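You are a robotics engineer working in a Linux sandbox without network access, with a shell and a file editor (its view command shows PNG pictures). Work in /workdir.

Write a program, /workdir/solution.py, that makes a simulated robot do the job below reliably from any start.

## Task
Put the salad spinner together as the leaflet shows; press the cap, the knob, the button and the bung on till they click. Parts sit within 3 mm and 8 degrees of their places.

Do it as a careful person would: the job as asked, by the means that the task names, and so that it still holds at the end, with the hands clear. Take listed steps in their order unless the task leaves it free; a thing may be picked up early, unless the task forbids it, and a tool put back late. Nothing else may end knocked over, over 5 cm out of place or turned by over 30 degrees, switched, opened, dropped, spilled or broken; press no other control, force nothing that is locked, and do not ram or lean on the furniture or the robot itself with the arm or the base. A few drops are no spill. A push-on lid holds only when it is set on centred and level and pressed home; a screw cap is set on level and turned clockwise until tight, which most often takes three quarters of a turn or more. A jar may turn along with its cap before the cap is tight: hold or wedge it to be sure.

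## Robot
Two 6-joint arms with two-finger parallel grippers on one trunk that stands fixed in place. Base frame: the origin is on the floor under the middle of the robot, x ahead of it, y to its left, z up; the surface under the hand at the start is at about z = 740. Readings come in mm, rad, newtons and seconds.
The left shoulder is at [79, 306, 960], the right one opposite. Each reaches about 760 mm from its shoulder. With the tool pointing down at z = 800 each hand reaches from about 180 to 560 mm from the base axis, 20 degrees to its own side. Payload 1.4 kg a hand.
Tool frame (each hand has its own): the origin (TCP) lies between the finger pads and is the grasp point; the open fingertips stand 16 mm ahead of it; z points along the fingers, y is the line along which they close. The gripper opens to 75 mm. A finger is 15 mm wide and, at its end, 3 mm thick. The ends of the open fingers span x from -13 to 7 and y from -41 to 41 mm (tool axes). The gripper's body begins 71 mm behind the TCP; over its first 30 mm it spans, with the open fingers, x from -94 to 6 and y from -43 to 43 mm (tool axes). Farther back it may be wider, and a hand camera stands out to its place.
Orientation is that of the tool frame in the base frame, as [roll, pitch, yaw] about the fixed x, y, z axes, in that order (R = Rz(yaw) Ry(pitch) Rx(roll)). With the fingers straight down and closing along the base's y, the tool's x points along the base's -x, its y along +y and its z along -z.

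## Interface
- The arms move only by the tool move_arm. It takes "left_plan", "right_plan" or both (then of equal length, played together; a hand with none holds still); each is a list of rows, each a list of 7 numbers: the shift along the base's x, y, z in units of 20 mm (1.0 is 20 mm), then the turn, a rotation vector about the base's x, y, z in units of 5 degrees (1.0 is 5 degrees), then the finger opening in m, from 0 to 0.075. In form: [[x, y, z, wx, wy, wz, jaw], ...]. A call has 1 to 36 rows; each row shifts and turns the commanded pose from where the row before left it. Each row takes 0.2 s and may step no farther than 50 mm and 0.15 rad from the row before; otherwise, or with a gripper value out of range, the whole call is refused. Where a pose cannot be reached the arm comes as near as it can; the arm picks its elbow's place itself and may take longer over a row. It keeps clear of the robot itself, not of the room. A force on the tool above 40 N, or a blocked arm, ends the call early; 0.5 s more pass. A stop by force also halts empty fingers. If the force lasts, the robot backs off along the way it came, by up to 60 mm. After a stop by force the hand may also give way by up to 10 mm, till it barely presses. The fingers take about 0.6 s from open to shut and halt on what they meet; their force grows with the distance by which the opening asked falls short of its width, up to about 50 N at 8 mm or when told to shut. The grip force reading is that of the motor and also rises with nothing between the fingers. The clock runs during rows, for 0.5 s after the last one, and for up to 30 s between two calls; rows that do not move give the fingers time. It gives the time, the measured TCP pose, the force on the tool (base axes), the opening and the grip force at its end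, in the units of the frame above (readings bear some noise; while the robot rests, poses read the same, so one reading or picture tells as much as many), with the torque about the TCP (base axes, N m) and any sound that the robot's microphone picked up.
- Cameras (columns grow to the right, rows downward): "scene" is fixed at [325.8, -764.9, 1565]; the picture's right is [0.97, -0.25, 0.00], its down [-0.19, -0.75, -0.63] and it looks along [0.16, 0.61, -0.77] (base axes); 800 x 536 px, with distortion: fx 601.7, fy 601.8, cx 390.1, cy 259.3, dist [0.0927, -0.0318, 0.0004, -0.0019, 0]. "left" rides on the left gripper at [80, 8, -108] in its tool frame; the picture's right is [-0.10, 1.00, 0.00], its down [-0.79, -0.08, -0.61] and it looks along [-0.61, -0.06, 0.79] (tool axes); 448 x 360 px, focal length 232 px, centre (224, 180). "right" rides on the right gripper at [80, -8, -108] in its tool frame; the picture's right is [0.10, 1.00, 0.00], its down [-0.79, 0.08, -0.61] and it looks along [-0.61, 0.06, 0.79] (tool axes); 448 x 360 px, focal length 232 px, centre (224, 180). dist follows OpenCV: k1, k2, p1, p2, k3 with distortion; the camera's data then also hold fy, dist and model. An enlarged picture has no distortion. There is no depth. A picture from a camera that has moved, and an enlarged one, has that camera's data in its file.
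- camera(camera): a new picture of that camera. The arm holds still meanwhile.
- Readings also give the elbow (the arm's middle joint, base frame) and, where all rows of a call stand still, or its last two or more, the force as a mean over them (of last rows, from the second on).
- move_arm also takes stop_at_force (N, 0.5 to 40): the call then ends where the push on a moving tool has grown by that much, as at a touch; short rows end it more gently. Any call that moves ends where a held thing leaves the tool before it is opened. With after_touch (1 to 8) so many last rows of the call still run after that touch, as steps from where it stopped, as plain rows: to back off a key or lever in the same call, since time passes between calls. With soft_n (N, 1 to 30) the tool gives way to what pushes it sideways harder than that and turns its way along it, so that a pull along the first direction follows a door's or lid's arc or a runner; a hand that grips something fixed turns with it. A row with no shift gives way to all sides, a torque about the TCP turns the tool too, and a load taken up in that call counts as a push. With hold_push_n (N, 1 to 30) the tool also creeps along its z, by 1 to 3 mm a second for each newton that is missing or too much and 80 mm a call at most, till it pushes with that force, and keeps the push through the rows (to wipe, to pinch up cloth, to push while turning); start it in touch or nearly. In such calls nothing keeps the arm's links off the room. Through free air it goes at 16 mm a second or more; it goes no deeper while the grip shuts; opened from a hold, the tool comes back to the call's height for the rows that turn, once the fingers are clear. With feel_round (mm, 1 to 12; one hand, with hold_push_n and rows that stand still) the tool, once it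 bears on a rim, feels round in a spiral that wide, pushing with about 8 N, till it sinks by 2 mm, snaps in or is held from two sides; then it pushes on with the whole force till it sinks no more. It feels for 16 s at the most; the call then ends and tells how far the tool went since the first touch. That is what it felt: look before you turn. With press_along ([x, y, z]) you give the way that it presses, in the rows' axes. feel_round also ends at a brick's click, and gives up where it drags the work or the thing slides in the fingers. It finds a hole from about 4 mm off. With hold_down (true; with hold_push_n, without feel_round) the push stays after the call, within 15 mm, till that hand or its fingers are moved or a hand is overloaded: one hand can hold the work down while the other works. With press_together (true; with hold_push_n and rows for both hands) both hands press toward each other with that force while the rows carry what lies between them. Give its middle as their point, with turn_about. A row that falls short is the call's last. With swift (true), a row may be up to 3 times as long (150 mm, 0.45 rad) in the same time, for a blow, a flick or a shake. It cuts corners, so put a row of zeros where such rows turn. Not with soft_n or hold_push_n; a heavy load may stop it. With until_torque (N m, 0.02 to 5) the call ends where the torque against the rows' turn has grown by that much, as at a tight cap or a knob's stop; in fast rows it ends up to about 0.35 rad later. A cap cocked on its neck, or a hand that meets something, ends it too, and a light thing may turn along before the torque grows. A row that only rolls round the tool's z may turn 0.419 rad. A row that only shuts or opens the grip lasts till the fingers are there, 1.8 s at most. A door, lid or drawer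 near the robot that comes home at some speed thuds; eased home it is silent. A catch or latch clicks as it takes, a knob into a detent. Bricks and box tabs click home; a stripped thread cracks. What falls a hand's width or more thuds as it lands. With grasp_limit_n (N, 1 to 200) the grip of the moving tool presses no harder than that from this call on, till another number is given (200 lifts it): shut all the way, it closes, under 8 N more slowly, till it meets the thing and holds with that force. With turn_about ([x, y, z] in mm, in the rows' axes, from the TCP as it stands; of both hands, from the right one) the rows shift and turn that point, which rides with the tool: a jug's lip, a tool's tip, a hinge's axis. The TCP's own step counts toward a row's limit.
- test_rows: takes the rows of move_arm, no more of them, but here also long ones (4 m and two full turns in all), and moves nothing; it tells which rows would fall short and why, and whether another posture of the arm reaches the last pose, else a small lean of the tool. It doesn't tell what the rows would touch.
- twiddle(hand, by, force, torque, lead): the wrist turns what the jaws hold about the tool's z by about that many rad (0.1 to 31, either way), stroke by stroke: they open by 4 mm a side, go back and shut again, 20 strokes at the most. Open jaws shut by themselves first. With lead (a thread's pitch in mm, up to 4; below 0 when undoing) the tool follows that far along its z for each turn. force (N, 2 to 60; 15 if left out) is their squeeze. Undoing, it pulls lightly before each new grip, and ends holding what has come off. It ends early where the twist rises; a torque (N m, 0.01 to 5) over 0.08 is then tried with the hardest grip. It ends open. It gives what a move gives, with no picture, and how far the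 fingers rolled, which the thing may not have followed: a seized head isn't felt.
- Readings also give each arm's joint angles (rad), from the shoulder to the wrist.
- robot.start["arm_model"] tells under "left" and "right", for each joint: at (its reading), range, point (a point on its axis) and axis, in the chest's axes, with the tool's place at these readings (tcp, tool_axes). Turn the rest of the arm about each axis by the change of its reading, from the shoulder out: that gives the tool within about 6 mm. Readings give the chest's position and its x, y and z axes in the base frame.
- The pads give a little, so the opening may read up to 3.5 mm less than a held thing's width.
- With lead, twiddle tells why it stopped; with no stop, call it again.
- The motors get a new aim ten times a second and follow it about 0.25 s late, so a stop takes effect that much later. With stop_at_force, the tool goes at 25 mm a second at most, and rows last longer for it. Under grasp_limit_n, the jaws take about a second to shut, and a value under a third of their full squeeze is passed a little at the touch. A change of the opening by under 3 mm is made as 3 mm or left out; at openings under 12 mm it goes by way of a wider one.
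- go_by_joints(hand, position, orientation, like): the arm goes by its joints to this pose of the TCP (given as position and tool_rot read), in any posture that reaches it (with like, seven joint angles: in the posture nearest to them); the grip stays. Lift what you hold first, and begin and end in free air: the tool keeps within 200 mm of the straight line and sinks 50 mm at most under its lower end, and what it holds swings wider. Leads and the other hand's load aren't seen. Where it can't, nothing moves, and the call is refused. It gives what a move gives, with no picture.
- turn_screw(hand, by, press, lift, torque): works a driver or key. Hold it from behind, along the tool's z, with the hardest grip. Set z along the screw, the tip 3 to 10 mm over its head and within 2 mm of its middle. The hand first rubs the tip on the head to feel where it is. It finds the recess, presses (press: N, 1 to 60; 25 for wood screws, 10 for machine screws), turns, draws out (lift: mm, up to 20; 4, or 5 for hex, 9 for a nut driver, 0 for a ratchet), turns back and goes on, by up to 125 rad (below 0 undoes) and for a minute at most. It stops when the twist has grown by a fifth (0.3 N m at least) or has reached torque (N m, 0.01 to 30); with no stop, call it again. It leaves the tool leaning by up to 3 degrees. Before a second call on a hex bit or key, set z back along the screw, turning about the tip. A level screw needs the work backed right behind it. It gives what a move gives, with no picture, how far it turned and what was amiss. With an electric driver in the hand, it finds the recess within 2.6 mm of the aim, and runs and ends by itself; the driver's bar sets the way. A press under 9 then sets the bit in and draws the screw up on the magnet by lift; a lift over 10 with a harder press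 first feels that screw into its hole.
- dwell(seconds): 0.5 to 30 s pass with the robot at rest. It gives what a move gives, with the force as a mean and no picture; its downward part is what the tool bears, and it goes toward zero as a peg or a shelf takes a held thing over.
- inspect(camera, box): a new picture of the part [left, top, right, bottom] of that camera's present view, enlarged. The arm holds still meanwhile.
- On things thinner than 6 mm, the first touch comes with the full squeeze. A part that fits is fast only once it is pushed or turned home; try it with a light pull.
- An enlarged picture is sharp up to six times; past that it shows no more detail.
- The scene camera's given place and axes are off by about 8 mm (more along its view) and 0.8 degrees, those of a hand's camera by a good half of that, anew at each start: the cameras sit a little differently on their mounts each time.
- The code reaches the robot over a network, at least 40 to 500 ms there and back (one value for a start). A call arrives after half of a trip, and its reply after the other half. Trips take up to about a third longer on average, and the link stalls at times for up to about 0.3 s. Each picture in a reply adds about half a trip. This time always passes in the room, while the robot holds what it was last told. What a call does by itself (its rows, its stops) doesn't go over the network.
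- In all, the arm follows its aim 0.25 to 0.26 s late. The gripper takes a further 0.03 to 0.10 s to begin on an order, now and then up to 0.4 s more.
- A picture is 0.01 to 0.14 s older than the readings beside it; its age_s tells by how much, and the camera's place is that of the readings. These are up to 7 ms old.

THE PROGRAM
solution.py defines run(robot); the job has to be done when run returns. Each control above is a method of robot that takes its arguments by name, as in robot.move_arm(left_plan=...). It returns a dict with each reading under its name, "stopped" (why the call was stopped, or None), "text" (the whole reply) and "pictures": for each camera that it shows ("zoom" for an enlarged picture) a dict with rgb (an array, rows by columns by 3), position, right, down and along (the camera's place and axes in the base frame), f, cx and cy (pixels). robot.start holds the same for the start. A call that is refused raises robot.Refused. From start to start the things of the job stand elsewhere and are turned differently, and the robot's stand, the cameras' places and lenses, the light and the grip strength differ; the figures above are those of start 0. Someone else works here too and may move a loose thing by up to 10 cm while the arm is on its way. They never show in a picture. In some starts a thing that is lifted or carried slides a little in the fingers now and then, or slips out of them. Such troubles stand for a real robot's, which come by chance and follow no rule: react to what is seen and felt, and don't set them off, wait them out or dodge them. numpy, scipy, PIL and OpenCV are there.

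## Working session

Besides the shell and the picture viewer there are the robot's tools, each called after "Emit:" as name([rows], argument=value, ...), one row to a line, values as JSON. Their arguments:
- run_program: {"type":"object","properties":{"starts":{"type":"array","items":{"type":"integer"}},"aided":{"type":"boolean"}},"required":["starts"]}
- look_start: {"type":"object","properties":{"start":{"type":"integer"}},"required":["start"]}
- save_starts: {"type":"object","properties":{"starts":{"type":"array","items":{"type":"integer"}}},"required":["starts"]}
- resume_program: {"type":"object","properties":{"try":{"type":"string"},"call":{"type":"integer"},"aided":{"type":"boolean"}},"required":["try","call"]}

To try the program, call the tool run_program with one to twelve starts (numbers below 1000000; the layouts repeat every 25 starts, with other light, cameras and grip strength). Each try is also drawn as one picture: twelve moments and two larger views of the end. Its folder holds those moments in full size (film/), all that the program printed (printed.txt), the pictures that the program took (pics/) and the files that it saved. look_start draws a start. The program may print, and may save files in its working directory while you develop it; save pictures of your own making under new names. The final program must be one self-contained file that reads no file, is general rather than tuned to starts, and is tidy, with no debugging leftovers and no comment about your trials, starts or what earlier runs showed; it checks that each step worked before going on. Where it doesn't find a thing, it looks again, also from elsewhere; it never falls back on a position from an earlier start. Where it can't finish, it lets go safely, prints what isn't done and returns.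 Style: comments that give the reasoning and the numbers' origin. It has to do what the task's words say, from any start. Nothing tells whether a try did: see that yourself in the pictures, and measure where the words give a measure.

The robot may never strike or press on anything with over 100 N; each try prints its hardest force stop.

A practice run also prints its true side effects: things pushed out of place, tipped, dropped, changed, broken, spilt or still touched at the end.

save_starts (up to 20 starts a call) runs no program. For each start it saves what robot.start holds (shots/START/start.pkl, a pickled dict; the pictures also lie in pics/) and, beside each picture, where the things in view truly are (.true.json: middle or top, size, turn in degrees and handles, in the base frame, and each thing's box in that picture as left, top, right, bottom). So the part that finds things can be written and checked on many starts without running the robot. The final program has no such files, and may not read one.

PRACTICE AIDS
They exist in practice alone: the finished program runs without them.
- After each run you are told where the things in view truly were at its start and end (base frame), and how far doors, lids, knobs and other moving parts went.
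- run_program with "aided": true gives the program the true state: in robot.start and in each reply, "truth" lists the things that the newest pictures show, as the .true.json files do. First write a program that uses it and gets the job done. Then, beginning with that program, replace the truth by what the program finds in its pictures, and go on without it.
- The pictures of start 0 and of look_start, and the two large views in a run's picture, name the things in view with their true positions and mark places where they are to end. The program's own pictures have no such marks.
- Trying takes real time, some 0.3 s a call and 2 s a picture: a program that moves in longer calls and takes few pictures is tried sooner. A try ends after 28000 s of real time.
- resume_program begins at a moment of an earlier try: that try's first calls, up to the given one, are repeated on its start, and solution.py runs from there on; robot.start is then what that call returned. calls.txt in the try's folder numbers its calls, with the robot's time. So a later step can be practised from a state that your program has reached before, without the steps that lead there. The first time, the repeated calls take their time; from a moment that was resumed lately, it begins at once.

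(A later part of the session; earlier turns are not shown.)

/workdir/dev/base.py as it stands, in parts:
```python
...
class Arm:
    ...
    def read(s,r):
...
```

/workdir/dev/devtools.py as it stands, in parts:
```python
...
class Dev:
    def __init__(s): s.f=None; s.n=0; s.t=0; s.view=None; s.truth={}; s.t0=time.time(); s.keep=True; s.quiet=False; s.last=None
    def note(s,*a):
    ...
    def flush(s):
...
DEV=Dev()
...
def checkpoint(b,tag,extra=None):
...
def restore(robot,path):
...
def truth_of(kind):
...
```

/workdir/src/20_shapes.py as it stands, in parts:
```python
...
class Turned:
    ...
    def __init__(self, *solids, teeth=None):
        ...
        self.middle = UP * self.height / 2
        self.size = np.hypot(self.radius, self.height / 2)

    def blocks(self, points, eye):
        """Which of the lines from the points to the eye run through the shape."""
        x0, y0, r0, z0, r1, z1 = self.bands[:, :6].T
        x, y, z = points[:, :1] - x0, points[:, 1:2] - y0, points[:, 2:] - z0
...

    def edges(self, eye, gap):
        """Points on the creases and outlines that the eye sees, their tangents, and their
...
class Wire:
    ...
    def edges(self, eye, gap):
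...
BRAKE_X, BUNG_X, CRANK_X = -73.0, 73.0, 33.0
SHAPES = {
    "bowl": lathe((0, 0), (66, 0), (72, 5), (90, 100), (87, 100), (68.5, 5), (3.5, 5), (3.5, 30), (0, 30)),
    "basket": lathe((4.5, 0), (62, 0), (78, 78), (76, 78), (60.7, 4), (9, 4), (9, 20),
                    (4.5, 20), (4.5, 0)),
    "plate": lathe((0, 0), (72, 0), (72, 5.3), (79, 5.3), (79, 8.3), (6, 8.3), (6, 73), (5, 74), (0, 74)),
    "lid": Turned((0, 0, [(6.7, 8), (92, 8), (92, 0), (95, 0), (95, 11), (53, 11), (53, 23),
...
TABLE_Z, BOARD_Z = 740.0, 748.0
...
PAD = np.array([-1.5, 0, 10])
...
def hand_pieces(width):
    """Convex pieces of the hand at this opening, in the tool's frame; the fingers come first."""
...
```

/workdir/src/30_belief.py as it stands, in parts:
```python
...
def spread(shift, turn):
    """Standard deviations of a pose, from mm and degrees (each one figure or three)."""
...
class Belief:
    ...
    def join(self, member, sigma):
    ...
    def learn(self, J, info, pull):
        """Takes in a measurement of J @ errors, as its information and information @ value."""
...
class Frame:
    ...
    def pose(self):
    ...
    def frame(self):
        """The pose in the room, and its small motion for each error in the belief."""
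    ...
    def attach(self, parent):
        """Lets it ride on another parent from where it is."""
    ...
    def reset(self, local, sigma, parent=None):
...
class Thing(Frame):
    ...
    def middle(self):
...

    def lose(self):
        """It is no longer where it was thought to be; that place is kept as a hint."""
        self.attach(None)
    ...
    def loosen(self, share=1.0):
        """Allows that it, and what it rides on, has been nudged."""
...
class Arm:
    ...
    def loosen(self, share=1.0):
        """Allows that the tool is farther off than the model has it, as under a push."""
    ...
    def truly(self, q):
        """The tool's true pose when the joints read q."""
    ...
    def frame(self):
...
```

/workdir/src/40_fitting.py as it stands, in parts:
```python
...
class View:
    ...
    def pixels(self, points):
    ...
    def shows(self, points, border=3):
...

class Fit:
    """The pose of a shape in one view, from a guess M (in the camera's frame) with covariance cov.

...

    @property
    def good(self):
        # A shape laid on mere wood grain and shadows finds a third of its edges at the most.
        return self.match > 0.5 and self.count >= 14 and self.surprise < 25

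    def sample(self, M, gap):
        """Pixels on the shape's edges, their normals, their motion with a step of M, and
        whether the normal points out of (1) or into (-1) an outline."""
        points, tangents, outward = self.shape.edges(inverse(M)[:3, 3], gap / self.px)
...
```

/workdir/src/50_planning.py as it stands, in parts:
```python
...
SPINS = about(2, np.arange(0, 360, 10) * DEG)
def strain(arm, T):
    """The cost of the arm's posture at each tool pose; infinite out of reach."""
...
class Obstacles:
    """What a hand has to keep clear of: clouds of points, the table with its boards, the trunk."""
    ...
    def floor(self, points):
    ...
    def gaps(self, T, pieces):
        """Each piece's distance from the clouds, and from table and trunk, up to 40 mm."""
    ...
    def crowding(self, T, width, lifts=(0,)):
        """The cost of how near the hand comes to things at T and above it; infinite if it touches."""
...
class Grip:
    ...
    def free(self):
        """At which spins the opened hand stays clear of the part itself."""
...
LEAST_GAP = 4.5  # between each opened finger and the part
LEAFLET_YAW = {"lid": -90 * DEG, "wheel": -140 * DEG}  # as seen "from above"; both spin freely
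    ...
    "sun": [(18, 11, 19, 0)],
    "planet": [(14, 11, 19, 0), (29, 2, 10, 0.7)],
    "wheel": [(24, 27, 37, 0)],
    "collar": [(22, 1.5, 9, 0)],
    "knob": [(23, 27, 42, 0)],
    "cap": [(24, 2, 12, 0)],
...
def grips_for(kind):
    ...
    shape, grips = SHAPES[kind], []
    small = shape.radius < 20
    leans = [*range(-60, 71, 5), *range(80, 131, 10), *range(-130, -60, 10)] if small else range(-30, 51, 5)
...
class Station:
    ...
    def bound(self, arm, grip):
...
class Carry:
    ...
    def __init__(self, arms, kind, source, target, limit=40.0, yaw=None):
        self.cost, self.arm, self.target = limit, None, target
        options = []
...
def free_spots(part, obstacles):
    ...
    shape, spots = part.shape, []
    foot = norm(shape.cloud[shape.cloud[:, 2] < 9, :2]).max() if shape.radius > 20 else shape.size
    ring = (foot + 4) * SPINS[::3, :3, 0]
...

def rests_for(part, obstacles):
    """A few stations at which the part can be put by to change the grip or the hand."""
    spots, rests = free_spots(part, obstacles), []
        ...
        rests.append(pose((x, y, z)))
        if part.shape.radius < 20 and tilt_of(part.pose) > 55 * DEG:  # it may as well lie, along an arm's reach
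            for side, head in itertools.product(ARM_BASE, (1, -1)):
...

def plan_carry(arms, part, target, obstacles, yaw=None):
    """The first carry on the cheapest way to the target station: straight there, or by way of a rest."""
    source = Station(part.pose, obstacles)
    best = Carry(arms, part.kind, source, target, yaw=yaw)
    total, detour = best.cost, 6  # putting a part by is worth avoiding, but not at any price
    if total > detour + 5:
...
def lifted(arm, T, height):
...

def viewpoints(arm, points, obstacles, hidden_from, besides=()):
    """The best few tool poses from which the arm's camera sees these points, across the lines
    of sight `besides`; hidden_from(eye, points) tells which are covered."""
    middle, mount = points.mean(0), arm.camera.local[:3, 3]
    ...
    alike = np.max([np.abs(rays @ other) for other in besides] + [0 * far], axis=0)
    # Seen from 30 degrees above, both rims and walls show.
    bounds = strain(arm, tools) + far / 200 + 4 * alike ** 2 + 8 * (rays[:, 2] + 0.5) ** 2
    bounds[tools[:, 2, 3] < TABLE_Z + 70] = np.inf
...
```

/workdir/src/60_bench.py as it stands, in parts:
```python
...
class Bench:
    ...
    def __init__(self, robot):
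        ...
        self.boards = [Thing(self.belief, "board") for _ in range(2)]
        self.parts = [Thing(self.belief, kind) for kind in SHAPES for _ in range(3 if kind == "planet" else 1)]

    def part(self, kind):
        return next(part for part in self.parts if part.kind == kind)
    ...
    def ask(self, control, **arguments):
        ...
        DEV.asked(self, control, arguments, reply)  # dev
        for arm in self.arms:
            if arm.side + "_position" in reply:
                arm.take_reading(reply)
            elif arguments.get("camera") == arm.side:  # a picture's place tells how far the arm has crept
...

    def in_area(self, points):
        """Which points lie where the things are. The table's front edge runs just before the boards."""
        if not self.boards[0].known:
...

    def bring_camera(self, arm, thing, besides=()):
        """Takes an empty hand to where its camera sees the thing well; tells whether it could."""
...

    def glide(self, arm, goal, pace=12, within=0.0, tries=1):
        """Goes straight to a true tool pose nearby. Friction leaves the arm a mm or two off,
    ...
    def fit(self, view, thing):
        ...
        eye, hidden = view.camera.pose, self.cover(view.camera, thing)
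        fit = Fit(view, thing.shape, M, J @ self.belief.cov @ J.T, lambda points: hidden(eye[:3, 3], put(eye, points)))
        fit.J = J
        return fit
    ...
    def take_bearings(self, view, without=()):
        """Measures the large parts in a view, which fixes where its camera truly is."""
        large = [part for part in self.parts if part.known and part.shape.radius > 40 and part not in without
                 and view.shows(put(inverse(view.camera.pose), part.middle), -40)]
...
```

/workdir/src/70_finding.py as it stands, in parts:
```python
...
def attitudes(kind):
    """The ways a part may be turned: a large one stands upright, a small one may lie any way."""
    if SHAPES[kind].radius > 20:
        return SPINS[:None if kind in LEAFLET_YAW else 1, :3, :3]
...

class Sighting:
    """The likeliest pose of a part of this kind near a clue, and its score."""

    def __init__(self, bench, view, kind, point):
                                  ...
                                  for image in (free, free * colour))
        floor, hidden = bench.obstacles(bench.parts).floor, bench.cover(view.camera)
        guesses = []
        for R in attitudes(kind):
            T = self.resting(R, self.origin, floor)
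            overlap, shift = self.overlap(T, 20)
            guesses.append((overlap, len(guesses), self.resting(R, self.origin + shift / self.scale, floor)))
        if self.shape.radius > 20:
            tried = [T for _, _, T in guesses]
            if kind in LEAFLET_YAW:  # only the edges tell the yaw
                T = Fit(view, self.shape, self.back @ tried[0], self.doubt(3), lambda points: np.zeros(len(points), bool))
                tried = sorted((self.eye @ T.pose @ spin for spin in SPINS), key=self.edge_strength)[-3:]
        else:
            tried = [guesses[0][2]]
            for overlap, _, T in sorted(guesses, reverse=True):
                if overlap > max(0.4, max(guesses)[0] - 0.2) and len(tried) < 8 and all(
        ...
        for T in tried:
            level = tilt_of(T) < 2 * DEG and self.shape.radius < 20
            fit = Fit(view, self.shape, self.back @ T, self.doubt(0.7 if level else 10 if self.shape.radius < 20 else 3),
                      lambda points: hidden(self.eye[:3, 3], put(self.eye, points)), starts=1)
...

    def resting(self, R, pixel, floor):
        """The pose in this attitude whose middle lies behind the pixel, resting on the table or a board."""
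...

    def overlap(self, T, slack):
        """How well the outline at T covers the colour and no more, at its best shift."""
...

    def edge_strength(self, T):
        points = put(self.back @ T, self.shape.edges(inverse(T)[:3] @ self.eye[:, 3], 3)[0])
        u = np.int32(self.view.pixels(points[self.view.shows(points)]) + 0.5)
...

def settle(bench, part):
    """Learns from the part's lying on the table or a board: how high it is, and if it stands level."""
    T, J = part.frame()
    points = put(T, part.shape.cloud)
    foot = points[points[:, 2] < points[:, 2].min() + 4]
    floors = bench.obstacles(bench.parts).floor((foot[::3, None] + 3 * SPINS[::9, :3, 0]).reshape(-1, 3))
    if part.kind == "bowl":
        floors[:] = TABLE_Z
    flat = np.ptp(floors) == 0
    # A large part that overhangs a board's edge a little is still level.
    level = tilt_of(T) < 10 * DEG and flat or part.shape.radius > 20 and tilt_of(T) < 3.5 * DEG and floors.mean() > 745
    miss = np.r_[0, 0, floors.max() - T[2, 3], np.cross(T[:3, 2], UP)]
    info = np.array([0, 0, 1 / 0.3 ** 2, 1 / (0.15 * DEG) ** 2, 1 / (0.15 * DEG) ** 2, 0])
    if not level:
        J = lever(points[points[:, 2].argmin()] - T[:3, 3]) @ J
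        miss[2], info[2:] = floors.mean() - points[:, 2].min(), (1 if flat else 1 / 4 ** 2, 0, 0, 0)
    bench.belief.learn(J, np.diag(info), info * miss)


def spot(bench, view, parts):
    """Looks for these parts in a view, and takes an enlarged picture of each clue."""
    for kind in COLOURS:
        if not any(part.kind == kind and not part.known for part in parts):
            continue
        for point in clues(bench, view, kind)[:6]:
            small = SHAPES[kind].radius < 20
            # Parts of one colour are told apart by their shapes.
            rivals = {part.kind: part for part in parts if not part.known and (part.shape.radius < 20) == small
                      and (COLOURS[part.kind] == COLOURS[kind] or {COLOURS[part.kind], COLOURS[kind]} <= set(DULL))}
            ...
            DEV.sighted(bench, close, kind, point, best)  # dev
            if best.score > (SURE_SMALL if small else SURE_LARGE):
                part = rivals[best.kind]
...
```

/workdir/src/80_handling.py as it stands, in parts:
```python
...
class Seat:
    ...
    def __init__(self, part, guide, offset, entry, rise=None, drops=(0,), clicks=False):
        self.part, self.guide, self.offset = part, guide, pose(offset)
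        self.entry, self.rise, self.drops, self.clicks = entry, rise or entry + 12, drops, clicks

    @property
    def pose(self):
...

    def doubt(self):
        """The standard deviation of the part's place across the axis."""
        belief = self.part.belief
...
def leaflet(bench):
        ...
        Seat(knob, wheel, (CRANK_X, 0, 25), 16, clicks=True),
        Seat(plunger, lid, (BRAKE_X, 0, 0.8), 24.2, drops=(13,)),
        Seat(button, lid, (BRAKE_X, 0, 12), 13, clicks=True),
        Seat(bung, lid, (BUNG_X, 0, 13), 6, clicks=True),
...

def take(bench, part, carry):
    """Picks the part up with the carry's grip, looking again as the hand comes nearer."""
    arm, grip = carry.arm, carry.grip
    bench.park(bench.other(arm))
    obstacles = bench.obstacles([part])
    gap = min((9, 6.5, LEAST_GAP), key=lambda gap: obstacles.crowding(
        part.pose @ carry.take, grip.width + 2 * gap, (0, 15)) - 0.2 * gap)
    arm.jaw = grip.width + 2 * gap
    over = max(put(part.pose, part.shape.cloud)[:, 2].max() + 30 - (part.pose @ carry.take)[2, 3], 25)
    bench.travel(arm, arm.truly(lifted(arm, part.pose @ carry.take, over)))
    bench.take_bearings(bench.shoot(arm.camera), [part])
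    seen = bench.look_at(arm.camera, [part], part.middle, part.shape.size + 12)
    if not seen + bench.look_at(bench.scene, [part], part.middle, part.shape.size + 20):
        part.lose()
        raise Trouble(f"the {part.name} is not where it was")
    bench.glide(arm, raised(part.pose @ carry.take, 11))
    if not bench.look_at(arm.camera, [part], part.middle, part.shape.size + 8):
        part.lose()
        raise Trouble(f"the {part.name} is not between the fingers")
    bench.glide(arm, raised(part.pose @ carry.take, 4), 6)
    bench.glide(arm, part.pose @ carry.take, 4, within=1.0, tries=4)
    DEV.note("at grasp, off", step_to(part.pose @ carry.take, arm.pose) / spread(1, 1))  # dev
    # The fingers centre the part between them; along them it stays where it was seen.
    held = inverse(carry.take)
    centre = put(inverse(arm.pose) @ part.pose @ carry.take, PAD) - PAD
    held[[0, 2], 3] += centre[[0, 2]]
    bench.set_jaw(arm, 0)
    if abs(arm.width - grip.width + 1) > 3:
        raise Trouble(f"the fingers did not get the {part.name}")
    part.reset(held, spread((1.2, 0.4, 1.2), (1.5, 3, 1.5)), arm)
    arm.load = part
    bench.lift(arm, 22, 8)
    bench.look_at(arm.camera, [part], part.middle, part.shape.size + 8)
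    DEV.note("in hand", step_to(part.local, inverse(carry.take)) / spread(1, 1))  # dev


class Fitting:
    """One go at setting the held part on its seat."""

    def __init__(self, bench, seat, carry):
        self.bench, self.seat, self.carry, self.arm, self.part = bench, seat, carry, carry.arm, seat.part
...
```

```bash
cd /workdir && python3 - <<'E'
p='src/20_shapes.py'; s=open(p).read()
s=s.replace('''    def blocks(self, points, eye):
        """Which of the lines from the points to the eye run through the shape."""
''','''    def top(self, points):
        """The height of the upper surface over or under each point, leaving out pins and sockets."""
        _, _, r0, z0, r1, z1, _, _ = self.bands[(self.bands[:, 7] > 0.05) & (self.bands[:, 2] > 15)].T
        share = (norm(points[:, None, :2]) - r0) / (r1 - r0)
        heights = z0 + np.clip(share, 0, 1) * (z1 - z0)
        return np.where((share >= 0) & ((share <= 1) | (r1 < 15)), heights, -np.inf).max(1)

    def blocks(self, points, eye):
        """Which of the lines from the points to the eye run through the shape."""
''')
s=s.replace('''        self.size = np.hypot(self.radius, self.height / 2)
''','''        self.size = np.hypot(self.radius, self.height / 2)
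        self.large = self.radius > 20
''')
open(p,'w').write(s)

p='src/30_belief.py'; s=open(p).read()
s=s.replace('''    def lose(self):
''','''    def rides_on(self, frame):
        return self is frame or isinstance(self.parent, Thing) and self.parent.rides_on(frame)

    def lose(self):
''')
open(p,'w').write(s)

p='src/50_planning.py'; s=open(p).read()
s=s.replace('''"knob": [(23, 27, 42, 0)]''','''"knob": [(22.8, 31, 44, 0)]''').replace('''"planet": [(14, 11, 19, 0)''','''"planet": [(14, 11.8, 19, 0)''')
s=s.replace("small = shape.radius < 20","small = not shape.large").replace("if shape.radius > 20 else","if shape.large else").replace("if part.shape.radius < 20 and","if not part.shape.large and")
s=s.replace("self.cost, self.arm, self.target = limit, None, target","self.cost, self.arm, self.source, self.target = limit, None, source, target")
s=s.replace('''def plan_carry(arms, part, target, obstacles, yaw=None):
    """The first carry on the cheapest way to the target station: straight there, or by way of a rest."""
    source = Station(part.pose, obstacles)
    best = Carry(arms, part.kind, source, target, yaw=yaw)
''','''def taking_cost(arms, part, obstacles, limit):
    """The least cost of picking the part up at all."""
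    source = Station(part.pose, obstacles)
    for arm, grip in sorted(itertools.product(arms, grips_for(part.kind)), key=lambda option: option[1].cost):
        if grip.cost + source.bound(arm, grip).min() < limit and grip.free.any():
            limit = min(limit, grip.cost + source.cost(arm, grip)[0][grip.free].min())
    return limit


def plan_carry(arms, part, source, target):
    """The first carry on the cheapest way between two stations: straight there, or by way of a rest."""
    yaw = LEAFLET_YAW.get(part.kind)
    best = Carry(arms, part.kind, source, target, yaw=yaw)
''').replace("rests_for(part, obstacles):\n            first","rests_for(part, source.obstacles):\n            first")
s=s.replace('''def viewpoints(arm, points, obstacles, hidden_from, besides=()):
    """The best few tool poses from which the arm's camera sees these points, across the lines
    of sight `besides`; hidden_from(eye, points) tells which are covered."""''','''def viewpoints(arm, points, obstacles, hidden_from, dip, besides):
    """The best few tool poses from which the arm's camera sees these points, looking down by about
    `dip` and across the lines of sight `besides`; hidden_from(eye, points) tells which are covered."""''')
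s=s.replace('''    # Seen from 30 degrees above, both rims and walls show.
''','').replace("8 * (rays[:, 2] + 0.5) ** 2","8 * (rays[:, 2] + np.sin(dip)) ** 2")
open(p,'w').write(s)

p='src/60_bench.py'; s=open(p).read()
s=s.replace('''        self.parts = [Thing(self.belief, kind) for kind in SHAPES for _ in range(3 if kind == "planet" else 1)]
''','''        self.parts = [Thing(self.belief, kind) for kind in SHAPES for _ in range(3 if kind == "planet" else 1)]
        self.clicks = 0  # how many have been heard
''')
s=s.replace('''        for arm in self.arms:
            if arm.side + "_position" in reply:
''','''        self.clicks += bool(re.search("heard:.*(snap|click)", reply["text"]))
        for arm in self.arms:
            if arm.side + "_position" in reply:
''')
s=s.replace('''    def in_area(self, points):
''','''    def ground(self, points, without=None):
        """The height at which something would come to lie there: on the table, a board or a large part."""
        heights = self.obstacles(self.parts).floor(points)
        for part in self.parts:
            if part.known and part.shape.large and part is not without:
                heights = np.maximum(heights, part.pose[2, 3] + part.shape.top(points - part.pose[:3, 3]))
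        return heights

    def in_area(self, points):
''')
old=s[s.index('    def bring_camera('):s.index('    def glide(')]
s=s.replace(old,'''    def bring_camera(self, arm, points, dip, thing=None, besides=()):
        """Takes an empty hand to where its camera sees these points (of that thing) well.
        Gives the view from there, or None if it cannot get to any such place."""
        arm.jaw = 75
        for goal in viewpoints(arm, points, self.obstacles(arms=[self.other(arm)]),
                               self.cover(arm.camera, thing), dip, besides):
            with contextlib.suppress(Trouble):
                self.travel(arm, goal)
                view = self.shoot(arm.camera)
                self.take_bearings(view, [thing])
                return view
        return None

''')
s=s.replace("part.known and part.shape.radius > 40 and","part.known and part.shape.large and")
open(p,'w').write(s)

p='src/70_finding.py'; s=open(p).read()
s=s.replace("SHAPES[kind].radius > 20","SHAPES[kind].large").replace("if self.shape.radius > 20:","if self.shape.large:")
s=s.replace('''        floor, hidden = bench.obstacles(bench.parts).floor, bench.cover(view.camera)
        guesses = []
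        for R in attitudes(kind):
            T = self.resting(R, self.origin, floor)
            overlap, shift = self.overlap(T, 20)
            guesses.append((overlap, len(guesses), self.resting(R, self.origin + shift / self.scale, floor)))
''','''        # The part's middle is on the line of sight, where that passes half its height above the ground.
        line = self.behind(self.origin, np.arange(900, TABLE_Z, -1.0))
        ground = bench.obstacles(bench.parts).floor(line) if self.shape.large else bench.ground(line)
        self.ground = TABLE_Z if kind == "bowl" else ground[np.argmax(line[:, 2] - self.shape.middle[2] <= ground)]
        hidden, guesses = bench.cover(view.camera), []
        for R in attitudes(kind):
            overlap, shift = self.overlap(self.resting(R, self.origin), 20)
            guesses.append((overlap, len(guesses), self.resting(R, self.origin + shift / self.scale)))
''')
old=s[s.index('    def resting('):s.index('    def overlap(')]
s=s.replace(old,'''    def behind(self, pixel, heights):
        """The points at these heights on the pixel's line of sight."""
        ray = self.eye[:3, :3] @ np.r_[(pixel - self.view.centre) / self.view.f, 1]
        return self.eye[:3, 3] + np.multiply.outer(heights - self.eye[2, 3], ray / ray[2])

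    def resting(self, R, pixel):
        """The pose in this attitude that rests on the ground with its middle behind the pixel."""
        low = ((self.shape.cloud - self.shape.middle) @ R[2]).min()
        return pose(self.behind(pixel, self.ground - low) - R @ self.shape.middle, R)

''')
old=s[s.index('            if kind in LEAFLET_YAW:  # only the edges'):s.index('        else:\n            tried = [guesses[0][2]]')]
s=s.replace(old,'''            if kind in LEAFLET_YAW:  # only the edges tell the yaw
                rough = Fit(view, self.shape, self.back @ tried[0], self.doubt(3), nothing_hidden)
                tried = best_spins(view, self.shape, self.eye @ rough.pose)
''')
s=s.replace("tilt_of(T) < 2 * DEG and self.shape.radius < 20","tilt_of(T) < 2 * DEG and not self.shape.large").replace("0.7 if level else 10 if self.shape.radius < 20 else 3","0.7 if level else 3 if self.shape.large else 10")
old=s[s.index('\n    def edge_strength('):s.index('def spot(')]
s=s.replace(old,'''

def settle(bench, part):
    """Learns from the part's lying on something: how high it is, and whether it stands level."""
    T, J = part.frame()
    points = put(T, part.shape.cloud)
    lowest = points[points[:, 2].argmin()]
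    foot = (points[points[:, 2] < lowest[2] + 4][::3, None] + 3 * SPINS[::9, :3, 0]).reshape(-1, 3)
    if part.shape.large:
        under = bench.obstacles(bench.parts).floor(foot) if part.kind != "bowl" else np.array([TABLE_Z])
    else:
        under = bench.ground(foot)
    flat = np.ptp(under) < 0.5
    # Across an edge a part may stand tilted; if it looks level all the same, it is on the upper
    # or the lower side, whichever has most of its foot.
    if tilt_of(T) < (10 if flat else 3.5) * DEG:
        miss = np.r_[0, 0, np.median(under) - T[2, 3], np.cross(T[:3, 2], UP)]
        sure = flat or part.shape.large and np.mean(under == under.max()) > 0.7
        sigma = spread((np.inf, np.inf, 0.3 if sure else 2), (0.15, 0.15, np.inf) if sure else (1.5, 1.5, np.inf))
    else:
        J = lever(lowest - T[:3, 3]) @ J
        miss = np.r_[0, 0, under.mean() - lowest[2], 0, 0, 0]
        sigma = spread((np.inf, np.inf, 1 + np.ptp(under) / 2), np.inf)
        part.doubt(spread(1, 2 if part.shape.large else 4))  # one view may mistake a tilt
    bench.belief.learn(J, np.diag(sigma ** -2), miss / sigma ** 2)


''')
s=s.replace('''class Sighting:
''','''def best_spins(view, shape, T):
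    """The three turns of T about its axis that lay the shape's edges on most contrast."""
    def contrast(T):
        M = inverse(view.camera.pose) @ T
        points = put(M, shape.edges(inverse(M)[:3, 3], 3)[0])
        u = np.int32(view.pixels(points[view.shows(points)]) + 0.5)
        return view.contrast[u[:, 1], u[:, 0]].sum() / len(points)
    return sorted(T @ SPINS, key=contrast)[:-4:-1]


class Sighting:
''')
s=s.replace('''            small = SHAPES[kind].radius < 20
''','''            large = SHAPES[kind].large
''').replace("(part.shape.radius < 20) == small","part.shape.large == large").replace("SURE_SMALL if small else SURE_LARGE","SURE_LARGE if large else SURE_SMALL")
open(p,'w').write(s)

p='src/40_fitting.py'; s=open(p).read()
s=s.replace('''class Fit:
''','''def nothing_hidden(points):
    return np.zeros(len(points), bool)


class Fit:
''')
open(p,'w').write(s)
p='src/60_bench.py'; s=open(p).read()
s=s.replace('''J @ self.belief.cov @ J.T,
                      lambda points: np.zeros(len(points), bool))''','''J @ self.belief.cov @ J.T, nothing_hidden)''')
open(p,'w').write(s)
E
cat > src/75_searching.py <<'E'

# ======================================================================================
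# Looking round
# ======================================================================================


def survey(bench):
    """Finds the boards and the parts, and learns on the way how the arms differ from their readings."""
    large = [part for part in bench.parts if part.shape.large]
    for arm in bench.arms:
        bench.park(arm)
    view = bench.shoot(bench.scene)
    spot(bench, view, large)
    slopes = board_slopes(bench, view)
    for arm in bench.arms:
        base = ARM_BASE[arm.side]
        near = sorted((part.middle for part in large if part.known), key=lambda middle: norm(middle - base))
        aim = np.mean(near[:2] or [(450, base[1] / 2, BOARD_Z)], axis=0)
        # Four postures that between them turn every joint: (heading, lean, distance, opening).
        for i, (heading, lean, far, opening) in enumerate(
                [(0, 5, 340, 75), (45, 20, 300, 40), (-40, 10, 320, 75), (10, 42, 330, 75)]):
            T = leaning(np.arctan2(*(aim - base)[1::-1]) + np.sign(base[1]) * heading * DEG, lean * DEG)
            eye = T @ arm.camera.local
            T[:3, 3] = aim - eye[:3, 3] - far * unit(eye[:3, :3] @ [0, -0.2, 1])  # just over the fingers
            T[2, 3], arm.jaw = max(T[2, 3], 910), opening  # 70 mm above the tallest part
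            if np.isfinite(strain(arm, T)):
                with contextlib.suppress(Trouble):
                    bench.travel(arm, T)
            if i < 2:
                bench.check_fingers(arm)
            view = bench.shoot(arm.camera)
            if bench.take_bearings(view):
                slopes += board_slopes(bench, view)
            spot(bench, view, large)
        bench.park(arm)
    if not search(bench, large):
        raise Trouble("not all of the large parts are to be seen")
    find_boards(bench, slopes)
    view = bench.shoot(bench.scene)
    for thing in bench.boards + large:
        bench.measure(view, thing)
    for part in large:
        settle(bench, part)
    search(bench, bench.parts)  # what is not found now may show once the large parts are gone


def search(bench, parts):
    """Looks for those of the parts that are not known; tells whether all have been found.

    The cameras first look from where they are. Then a hand takes its camera to wherever the
    table has been seen least, beginning near where a lost part was last."""
    grid = MAP[::12, ::12].reshape(-1, 3)
    grid = grid[bench.in_area(grid)]
    grid[:, 2] = bench.ground(grid) + 8
    unseen = np.ones(len(grid))
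    for part in parts:
        if not part.known and part.pose[2, 3]:
            unseen += 12 * np.exp(-0.5 * (norm(grid[:, :2] - part.middle[:2]) / 80) ** 2)
    neighbours = norm(grid[:, None] - grid) < 70

    def look(view, worth):
        spot(bench, view, parts)
        eye = view.camera.pose
        seen = view.shows(put(inverse(eye), grid), 12) & ~bench.cover(view.camera)(eye[:3, 3], grid)
        # Under half a pixel to the mm, a small part is easily missed.
        unseen[seen] *= 1 - worth * ramp(view.f / norm(grid[seen] - eye[:3, 3]), 0.25, 0.6)

    for arm in bench.arms:
        if not all(part.known for part in parts) and bench.in_area(arm.pose[:3, 3]):
            look(bench.shoot(arm.camera), 0.6)
    for turn in range(12):
        if all(part.known for part in parts):
            return True
        if turn % 6 == 0:
            for arm in bench.arms:
                bench.park(arm)
            view = bench.shoot(bench.scene)
            bench.take_bearings(view)
            look(view, 0.8)
            continue
        patch = neighbours[np.argmax(neighbours @ unseen ** 2)]
        patch &= unseen > 0.5 * unseen[patch].max()
        for arm in sorted(bench.arms, key=lambda arm: norm(grid[patch].mean(0) - ARM_BASE[arm.side])):
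            bench.park(bench.other(arm))
            if view := bench.bring_camera(arm, grid[patch], 70 * DEG):
                look(view, 0.85)
                break
        unseen[patch] *= 0.5
    return all(part.known for part in parts)


def check_work(bench, cameras):
    """Makes sure of where the bowl is, with all that is on it: someone may have moved it."""
    bowl = bench.part("bowl")
    work = [part for part in bench.parts if part.shape.large and part.rides_on(bowl)][::-1]
    views = []
    for camera in cameras:
        views.append(bench.shoot(camera))
        if sum(bench.measure(views[-1], part) for part in work):
            return
    DEV.note("WORK MOVED?")  # dev
    for view in views:
        before = bench.belief.cov.copy()
        bowl.doubt(spread((40, 40, 0.2), (0.2, 0.2, 20)))
        fit = max((bench.fit(view, part) for part in work), key=lambda fit: fit.match * fit.good)
        if fit.good and fit.match > 0.6:
            bench.belief.learn(fit.J, fit.info, fit.pull)
            for part in work[::-1]:
                if part.kind in LEAFLET_YAW:
                    part.local = inverse(part.parent.pose) @ best_spins(view, part.shape, part.pose)[0]
                    part.doubt(spread(0, (0, 0, 5)))
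                bench.measure(view, part)
            return
        bench.belief.cov = before
    raise Trouble("the bowl is not to be seen")
E
python3 - <<'E'
p='/workdir/src/80_handling.py'; s=open(p).read()
s=s.replace('''        self.entry, self.rise, self.drops, self.clicks = entry, rise or entry + 12, drops, clicks
''','''        self.entry, self.rise, self.drops, self.clicks = entry, rise or entry + 12, drops, clicks
        self.clicked = False
''')
s=s.replace('''    def doubt(self):
''','''    @property
    def taken(self):
        """Whether the part sits here, well within the 3 mm and 8 degrees that the task allows."""
        aside, height, slant = self.misfit()
        return self.part.parent is self.guide and aside < 2 and abs(height) < 2 and slant < 5 * DEG

    def doubt(self):
''')
s=s.replace("(BRAKE_X, 0, 0.8), 24.2, drops=(13,))","(BRAKE_X, 0, 11), 14, drops=(2, 5))").replace("(BRAKE_X, 0, 12), 13, clicks","(BRAKE_X, 0, 17), 8, clicks")
old=s[s.index('def take('):]
new='''def take(bench, part, carry):
    """Picks the part up with the carry's grip, looking again as the hand comes nearer."""
    arm, grip = carry.arm, carry.grip
    bench.park(bench.other(arm))
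    gap = min((9, 6.5, LEAST_GAP), key=lambda gap: carry.source.obstacles.crowding(
        part.pose @ carry.take, grip.width + 2 * gap, (0, 15)) - 0.2 * gap)
    arm.jaw = grip.width + 2 * gap
    over = max(put(part.pose, part.shape.cloud)[:, 2].max() + 30 - (part.pose @ carry.take)[2, 3], 25)
    bench.travel(arm, arm.truly(lifted(arm, part.pose @ carry.take, over)))
    bench.take_bearings(bench.shoot(arm.camera), [part])
    if not sum(len(bench.look_at(camera, [part], part.middle, part.shape.size + margin))
               for camera, margin in ((arm.camera, 12), (bench.scene, 20))):
        part.lose()
        raise Trouble(f"the {part.name} is not where it was")
    goal = part.pose @ carry.take
    if not np.isfinite(strain(arm, goal)) or carry.source.obstacles.gaps(goal, hand_pieces(round(arm.jaw))).min() < -1.5:
        raise Trouble(f"the {part.name} lies otherwise than it seemed, and needs another grip")
    bench.glide(arm, raised(goal, 11))
    if not bench.look_at(arm.camera, [part], part.middle, part.shape.size + 8):
        part.lose()
        raise Trouble(f"the {part.name} is not between the fingers")
    bench.glide(arm, raised(part.pose @ carry.take, 4), 6)
    bench.glide(arm, part.pose @ carry.take, 4, within=1.0, tries=4)
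    DEV.note("at grasp, off", step_to(part.pose @ carry.take, arm.pose) / spread(1, 1))  # dev
    # The fingers centre the part between them; along them it stays where it was seen.
    held = inverse(carry.take)
    centre = put(inverse(arm.pose) @ part.pose @ carry.take, PAD) - PAD
    held[[0, 2], 3] += centre[[0, 2]]
    bench.set_jaw(arm, 0)
    if abs(arm.width - grip.width + 1) > 3 or arm.width < 0.8:  # the pads give by a mm or so
        bench.set_jaw(arm, max(grip.width, arm.width) + 2 * LEAST_GAP)
        bench.lift(arm, over)
        part.loosen()
        raise Trouble(f"the fingers did not get the {part.name}")
    part.reset(held, spread((1.2, 0.4, 1.2), (1.5, 3, 1.5)), arm)
    arm.load = part
    bench.lift(arm, carry.source.rise - 3, 8)
    bench.look_at(arm.camera, [part], part.middle, part.shape.size + 8)
    DEV.note("in hand", step_to(part.local, inverse(carry.take)) / spread(1, 1))  # dev


def check_load(bench, arm):
    """Measures how the part sits in the fingers; on the way it may have slid."""
    part = arm.load
    part.loosen(0.7)
    view = bench.shoot(arm.camera, part.middle, part.shape.size + 14)
    if not bench.measure(view, part):
        part.loosen(2.5)
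        if not bench.measure(view, part) + len(bench.look_at(bench.scene, [part], part.middle, part.shape.size + 25)):
            raise Trouble(f"the {part.name} is not to be seen in the fingers")


def put_by(bench, arm, goal):
    """Sets the held part down on the table or a board, in this pose."""
    part = arm.load
    bench.travel(arm, arm.truly(lifted(arm, goal @ inverse(part.local), 22)))
    bench.take_bearings(bench.shoot(arm.camera), [part])
    with contextlib.suppress(Trouble):  # it has to be set down in any case
        check_load(bench, arm)
    tool = goal @ inverse(part.local)
    # If the part has slid up, the fingertips would reach the table before it does.
    tool = raised(tool, max(0, 1 - bench.obstacles(bench.parts).gaps(tool, hand_pieces(round(arm.width)))[1, :4].min()))
    bench.glide(arm, raised(tool, 5), 6)
    bench.glide(arm, raised(tool, -1), 3, within=1.5, tries=2)  # the joints give, so a mm too far is a soft touch
    arm.load = None
    part.attach(None)
    bench.set_jaw(arm, arm.width + 2 * LEAST_GAP + 1)
    part.doubt(spread(2, 3))
    bench.lift(arm, 30)
    if bench.look_at(arm.camera, [part], part.middle, part.shape.size + 15):
        settle(bench, part)
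    else:
        part.lose()


class Fitting:
    """One go at setting the held part on its seat."""

    def __init__(self, bench, seat, carry):
        self.bench, self.seat, self.carry, self.arm, self.part = bench, seat, carry, carry.arm, seat.part
        self.cameras, self.clicks = [self.arm.camera, bench.scene], bench.clicks

    @property
    def height(self):
        return self.seat.misfit()[1]

    @property
    def clicked(self):
        return self.bench.clicks > self.clicks

    def tool(self, height):
        """The tool's pose with the part at this height, turned about its axis as was planned."""
        return raised(self.seat.pose @ self.carry.leave @ inverse(self.carry.take) @ inverse(self.part.local), height)

    def look(self):
        """Measures the part and its guide from all cameras at hand; gives what was seen."""
        seat, lid = self.seat, self.bench.part("lid")
        things = list(dict.fromkeys(([lid] if lid.parent else []) + [seat.guide, self.part]))
        mouth = (self.part.middle + put(seat.pose, UP * seat.entry)) / 2 if self.arm.load else self.part.middle
        seen = {thing for camera in self.cameras
                for thing in self.bench.look_at(camera, things, mouth, self.part.shape.size + 18)}
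        DEV.at("seen", seat)  # dev
        return seen

    def call_helper(self):
        """Brings the other hand's camera round, to look across this one's line of sight. From
        30 degrees above, both rims and walls show."""
        helper, part = self.bench.other(self.arm), self.part
        points, sight = put(part.pose, part.shape.cloud[::7] * 1.05), unit(part.middle - self.arm.camera.pose[:3, 3])
        if helper.camera not in self.cameras and self.bench.bring_camera(helper, points, 30 * DEG, part, [sight]):
            self.cameras.append(helper.camera)

    def steer(self, height, pace=4):
        """Moves the part towards this height on its seat's axis. Gives the step asked of the
        tool, less what it went: the joints' springs hold that much more than before."""
        part, T, before = self.part.pose, self.seat.pose, self.arm.read
        turn = np.cross(part[:3, 2] * np.sign(part[2, 2]), T[:3, 2])
        if norm(turn) < 1.0 * DEG:  # the wrist's friction would swallow so small a turn
            turn[:] = 0
        step = lever(self.arm.pose[:3, 3] - part[:3, 3]) @ np.r_[put(T, UP * height) - part[:3, 3], turn]
        self.bench.nudge(self.arm, step, pace)
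        DEV.at(f"steer {height:.1f}", self.seat)  # dev
        return step - step_to(self.arm.read, before)

    def push(self, goal, force, stride):
        """Goes down the axis in strides until the part is at the goal height, clicks or pushes
        back with this force. Gives the stored step, whose reverse takes the push off."""
        stored = np.zeros(6)
        for _ in range(30):
            # The springs take about a mm for each newton, which tells a push even where friction hides it.
            if self.height < goal or self.arm.force[2] > force or stored[2] < -force or self.clicked:
                break
            stored += self.steer(max(self.height - stride, goal - 0.7))
        return stored

    def ease(self):
        """Takes the push off."""
        for _ in range(4):
            if self.arm.force[2] > 3.5:
                self.bench.nudge(self.arm, UP * np.clip(self.arm.force[2] / 2.5, 1.5, 6))

    def jostled(self):
        """Looks again after a touch, which may have moved the part in the fingers, or the work."""
        self.part.loosen(0.5)
        self.seat.guide.loosen(0.4)
        self.look()

    def approach(self):
        """Brings the part over its seat, stopping above all else to see that nothing has moved."""
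        bench, seat, arm, part = self.bench, self.seat, self.arm, self.part
        top = bench.obstacles([part]).points[:, 2].max()
        high = max(seat.rise, top + 10 - seat.pose[2, 3])
        bench.travel(arm, arm.truly(lifted(arm, self.tool(0), high)))
        check_work(bench, self.cameras)
        check_load(bench, arm)
        lowest = self.tool(self.carry.drop)
        if not np.isfinite(strain(arm, lowest)) or Obstacles.gaps(
                bench.obstacles([part]), lowest, hand_pieces(round(arm.width))).min() < -2:
            raise Trouble(f"the {part.name} has to be gripped anew")
        if norm(step_to(self.tool(high), arm.pose)[:3]) > 25:
            bench.travel(arm, self.tool(seat.rise))
        else:
            bench.glide(arm, self.tool(seat.rise))
        self.look()

    def enter(self):
        """Feeds the part onto its guide."""
        seat, bench = self.seat, self.bench
        inside = max(seat.entry - 5, 1.5)
        for attempt in range(5):
            self.steer(seat.entry + 4, 10)
            self.look()
            if attempt or seat.doubt() > 0.4:
                self.call_helper()
                self.look()
            self.steer(seat.entry + 2.5)
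            if len(self.look() & {self.part, seat.guide}) < 2:
                raise Trouble(f"the {self.part.name} or its place is not to be seen")
            for _ in range(3):
                if seat.misfit()[0] > 0.8:
                    self.steer(seat.entry + 2)
            stored = self.push(inside, 7, 2)
            if self.height > inside and not self.clicked:
                self.jostled()
                if seat.clicks and seat.misfit()[0] < 0.7:  # a tight fit resists from the first
                    stored += self.push(inside, 14, 2)
                    self.jostled()
                if self.height > seat.entry - 2 and attempt % 2:
                    bench.nudge(self.arm, -stored)
                    bench.drive(self.arm, [self.arm.read], hold_push_n=5, feel_round=3, press_along=[0, 0, -1])
                    stored[:] = 0
                    self.jostled()
            if self.clicked or self.height < seat.entry - 2.5 and seat.misfit()[0] < 2:
                return
            DEV.note("ENTRY FAILED")  # dev
            bench.nudge(self.arm, UP * 4 - stored[:3])
        raise Trouble(f"the {self.part.name} does not go onto its place")

    def press_home(self):
        """The clicks come at about 10 N; 25 N leaves room under the 40 N at which the arm backs off."""
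        for _ in range(2):
            self.push(-7, 25, 2.5)
            self.ease()
            if self.clicked:
                self.seat.clicked = True
                return
            self.jostled()

    def check(self, drop):
        """Sees where the part has come to rest, having been let go so far above its seat."""
        seat, part = self.seat, self.part
        spin = about(2, yaw_of(inverse(seat.pose) @ part.pose))
        seat.guide.loosen(0.4)
        part.known = True
        for height, sigma in (0, spread((0.4, 0.4, 1.5), (0.7, 0.7, 3))), (drop / 2, spread((1.5, 1.5, 3 + drop / 3), 4)):
            part.reset(raised(seat.offset, height) @ spin, sigma, seat.guide)
            if part in self.look() and seat.taken:
                part.reset(seat.offset @ about(2, yaw_of(part.local)), spread(0.35, (0.5, 0.5, 1)), seat.guide)
                return
            self.call_helper()
        if part not in self.look():
            part.lose()
        if not seat.taken:
            raise Trouble(f"the {part.name} has not come to rest in its place")

    def run(self):
        bench, seat, arm, carry = self.bench, self.seat, self.arm, self.carry
        try:
            self.approach()
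            self.enter()
            checkpoint(bench, "on_" + self.part.kind)  # dev
            if seat.clicks:
                self.press_home()
            else:
                self.push(carry.drop + 1, 7, 7)
                self.ease()
        except Trouble:
            if arm.load and self.height < seat.rise and seat.misfit()[0] < 15:
                self.steer(seat.rise)
            if arm.load or seat.misfit()[0] > 6:
                raise
        # It has been let go on its guide, or has slipped out right over it.
        drop, arm.load = max(self.height, 0), None
        self.part.attach(seat.guide)
        bench.set_jaw(arm, carry.grip.width + 2 * LEAST_GAP - 1)
        bench.lift(arm, max(seat.rise - drop + 5, 15))
        self.check(drop)
'''
s=s.replace(old,new); open(p,'w').write(s)
E
cat > src/90_job.py <<'E'

# ======================================================================================
# The job
# ======================================================================================


def free_hands(bench, carry):
    """After a mishap: sets down what a hand still holds, where it came from, and lifts the hands clear."""
    for arm in bench.arms:
        if arm.load:
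            try:
                put_by(bench, arm, carry.source.pose)
            except Trouble:
                if arm.load:
                    raise
        if bench.obstacles().gaps(arm.pose, hand_pieces(round(arm.width))).min() < 12:
            if arm.jaw == 0 and arm.width > 0.8:
                bench.set_jaw(arm, arm.width + 2 * LEAST_GAP)
            with contextlib.suppress(Trouble):
                bench.lift(arm, 30)


def make_room(bench):
    """The spinner would bar the way to parts that lie close behind the bowl. Where that is so,
    the bowl is first set nearer, on the table between the boards."""
    bowl, poses = bench.part("bowl"), {}
    poses[bowl] = np.eye(4)
    for seat in leaflet(bench):
        poses[seat.part] = poses[seat.guide] @ seat.offset
    spinner = np.vstack([put(poses[part], part.shape.cloud) for part in map(bench.part, ("bowl", "lid", "wheel"))])
    behind = [part for part in bench.parts if part.known and not part.shape.large
              and norm(part.middle - bowl.middle) < 260 and part.middle[0] > bowl.middle[0]]
    boards = bench.obstacles().boards

    def hindrance(at):
        return sum(taking_cost(bench.arms, part, Obstacles([spinner + at], boards), 25) for part in behind)

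    here = bowl.pose[:3, 3]
    best, least = here, hindrance(here) - 4  # a small gain is not worth the move
    DEV.note("hindrance here", least + 4, [part.name for part in behind])  # dev
    if least > 2 * len(behind):
        obstacles = bench.obstacles([bowl])
        spots = free_spots(bowl, obstacles)
        # Nearer than 370 mm, the hands would lack room between the spinner and the trunk.
        spots = spots[(spots[:, 2] == TABLE_Z) & (spots[:, 0] > 370) & (spots[:, 3] > 14), :3]
        for shift in itertools.product((-45, -120), (-50, 0, 50)) if len(spots) else ():
            at = spots[np.argmin(norm(spots[:, :2] - here[:2] - shift))]
            cost = hindrance(at) + norm(at - here) / 60
            DEV.note("hindrance", at, cost)  # dev
            if cost < least:
                best, least = at, cost
    return None if best is here else pose(best)


def move_bowl(bench):
    bowl = bench.part("bowl")
    for _ in range(4):
        carry = None
        try:
            if not search(bench, [bowl]):
                raise Trouble("the bowl is not to be seen")
            if (goal := make_room(bench)) is None:
                return
            obstacles = bench.obstacles([bowl])
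            carry = Carry(bench.arms, "bowl", Station(bowl.pose, obstacles, 14), Station(goal, obstacles))
            if not carry:
                return
            take(bench, bowl, carry)
            put_by(bench, carry.arm, goal @ carry.leave @ inverse(carry.take))
            if bowl.known:
                return
        except Trouble as trouble:
            print(f"Moving the bowl: {trouble}.")
            DEV.note("TROUBLE", trouble)  # dev
            free_hands(bench, carry)


def mount(bench, seat):
    """Gets one part onto its seat. A go that only puts it by for a better grip is no failure."""
    part, failures = seat.part, 0
    for _ in range(12):
        carry = None
        try:
            if not search(bench, [part]):
                failures += 2
                raise Trouble(f"the {part.name} is nowhere to be seen")
            aside, height, _ = seat.misfit()
            # A part that hangs on its guide has to be drawn straight off it.
            obstacles, on_guide = bench.obstacles([part]), aside < 8 and height > -5
            source = Station(part.pose, obstacles, max(25, seat.rise - height + 3) if on_guide else 25)
            target = Station(seat.pose, obstacles, seat.rise, seat.drops)
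            carry = plan_carry(bench.arms, part, source, target)
            DEV.planned(part, carry, target)  # dev
            take(bench, part, carry)
            if carry.target is not target:
                put_by(bench, carry.arm, carry.target.pose @ carry.leave @ inverse(carry.take))
                continue
            Fitting(bench, seat, carry).run()
            return
        except (Trouble, bench.robot.Refused) as trouble:
            print(f"Fitting the {part.name}: {trouble}.")
            DEV.note("TROUBLE", trouble)  # dev
            free_hands(bench, carry)
            failures += 1
            if failures > 5:
                break
    raise Trouble(f"the {part.name} could not be fitted")


def run(robot):
    bench = Bench(robot)
    first = 0  # dev
    if RESUME: bench, first = restore(robot, RESUME)  # dev
    seats = leaflet(bench)
    try:
        if not RESUME:  # dev
         survey(bench)
        DEV.truth(bench)  # dev
        if not first:  # dev
         checkpoint(bench, "room", 0)  # dev
         move_bowl(bench)
        for seat in seats:
            if seats.index(seat) < first - 1: continue  # dev
            checkpoint(bench, seat.part.kind, seats.index(seat) + 1)  # dev
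            mount(bench, seat)
            DEV.truth(bench, seat.part)  # dev
    except Trouble as trouble:
        print(f"Giving up: {trouble}.")
    for arm in bench.arms:
        with contextlib.suppress(Trouble):
            bench.park(arm)
    missing = [seat.part.name for seat in seats if not seat.taken or seat.clicks and not seat.clicked]
    print("Not fitted: " + ", ".join(missing) + "." if missing else "The salad spinner is put together.")
    DEV.flush()  # dev
E
cat >> dev/devtools.py <<'E'
RESUME=None
def _planned(part,c,target):
    T=c.source.pose@c.take; U=c.target.pose@c.leave
    DEV.note('=====',part.name,'' if c.target is target else f'REST {c.target.pose[:3,3]} t{tilt_of(c.target.pose)/DEG:.0f}',c.arm.side,'from',part.middle.round(),f't{tilt_of(part.pose)/DEG:.0f} lean {180-tilt_of(T)/DEG:.0f}>{180-tilt_of(U)/DEG:.0f} w {c.grip.width} drop {c.drop} cost {c.cost:.1f}/{c.total:.1f}')
DEV.planned=_planned
def _truth(b,part=None):
    if part is None: DEV.note('FOUND',*[f"{p.kind}{p.middle.round()}t{tilt_of(p.pose)/DEG:.0f}" if p.known else p.kind+' MISSING' for p in b.parts+b.boards])
    else: DEV.note('truth',truth_of(part.kind),truth_of('bowl'))
DEV.truth=_truth
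E
sed -i 's/s.truth={}; //' dev/devtools.py; python3 dev/build.py --lib && python3 dev/build.py && (python3 dev/findtest.py 50 52 57 > tmp/p1.txt & python3 dev/findtest.py 60 63 74 > tmp/p2.txt; wait); grep -v '^  ' tmp/p1.txt tmp/p2.txt
```

```text
/workdir/tmp/lib.py 2221 lines
/workdir/solution.py 2221 lines
tmp/p1.txt:50 3.9 1.4 11.3s 16 shots
tmp/p1.txt:52 3.1 1.3 13.2s 21 shots sun:e[-0.  2.  3.] tilt1/0 yaw0
tmp/p1.txt:57 3.3 1.0 10.6s 16 shots sun:e[-3. -0.  3.] tilt1/0 yaw0
tmp/p2.txt:60 3.8 1.2 13.3s 20 shots knob:e[-3.  3.  2.] tilt74/83 yaw0 plunger:MISSING button:e[-7.  1.  1.] tilt10/0 yaw0
tmp/p2.txt:63 3.6 1.4 13.4s 20 shots button:e[-2.  2. -7.] tilt0/0 yaw0
tmp/p2.txt:74 3.4 1.0 23.9s 35 shots plate:MISSING sun:e[-11. -10.   1.] tilt0/0 yaw0 wheel:e[-14.   4.   2.] tilt0/0 yaw-1 collar:MISSING plunger:MISSING button:MISSING bung:MISSING
```

```bash
cd /workdir && sed -i 's/0.3 if sure else 2)/0.3 if sure else 3.5)/' src/70_finding.py && sed -i 's/part\[:3, 2\] \* np.sign(part\[2, 2\])/part[:3, 2]/' src/80_handling.py && python3 dev/build.py && python3 -m pyflakes solution.py 2>&1 | head
```

```text
/workdir/solution.py 2221 lines
python3.13: No module named pyflakes
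```

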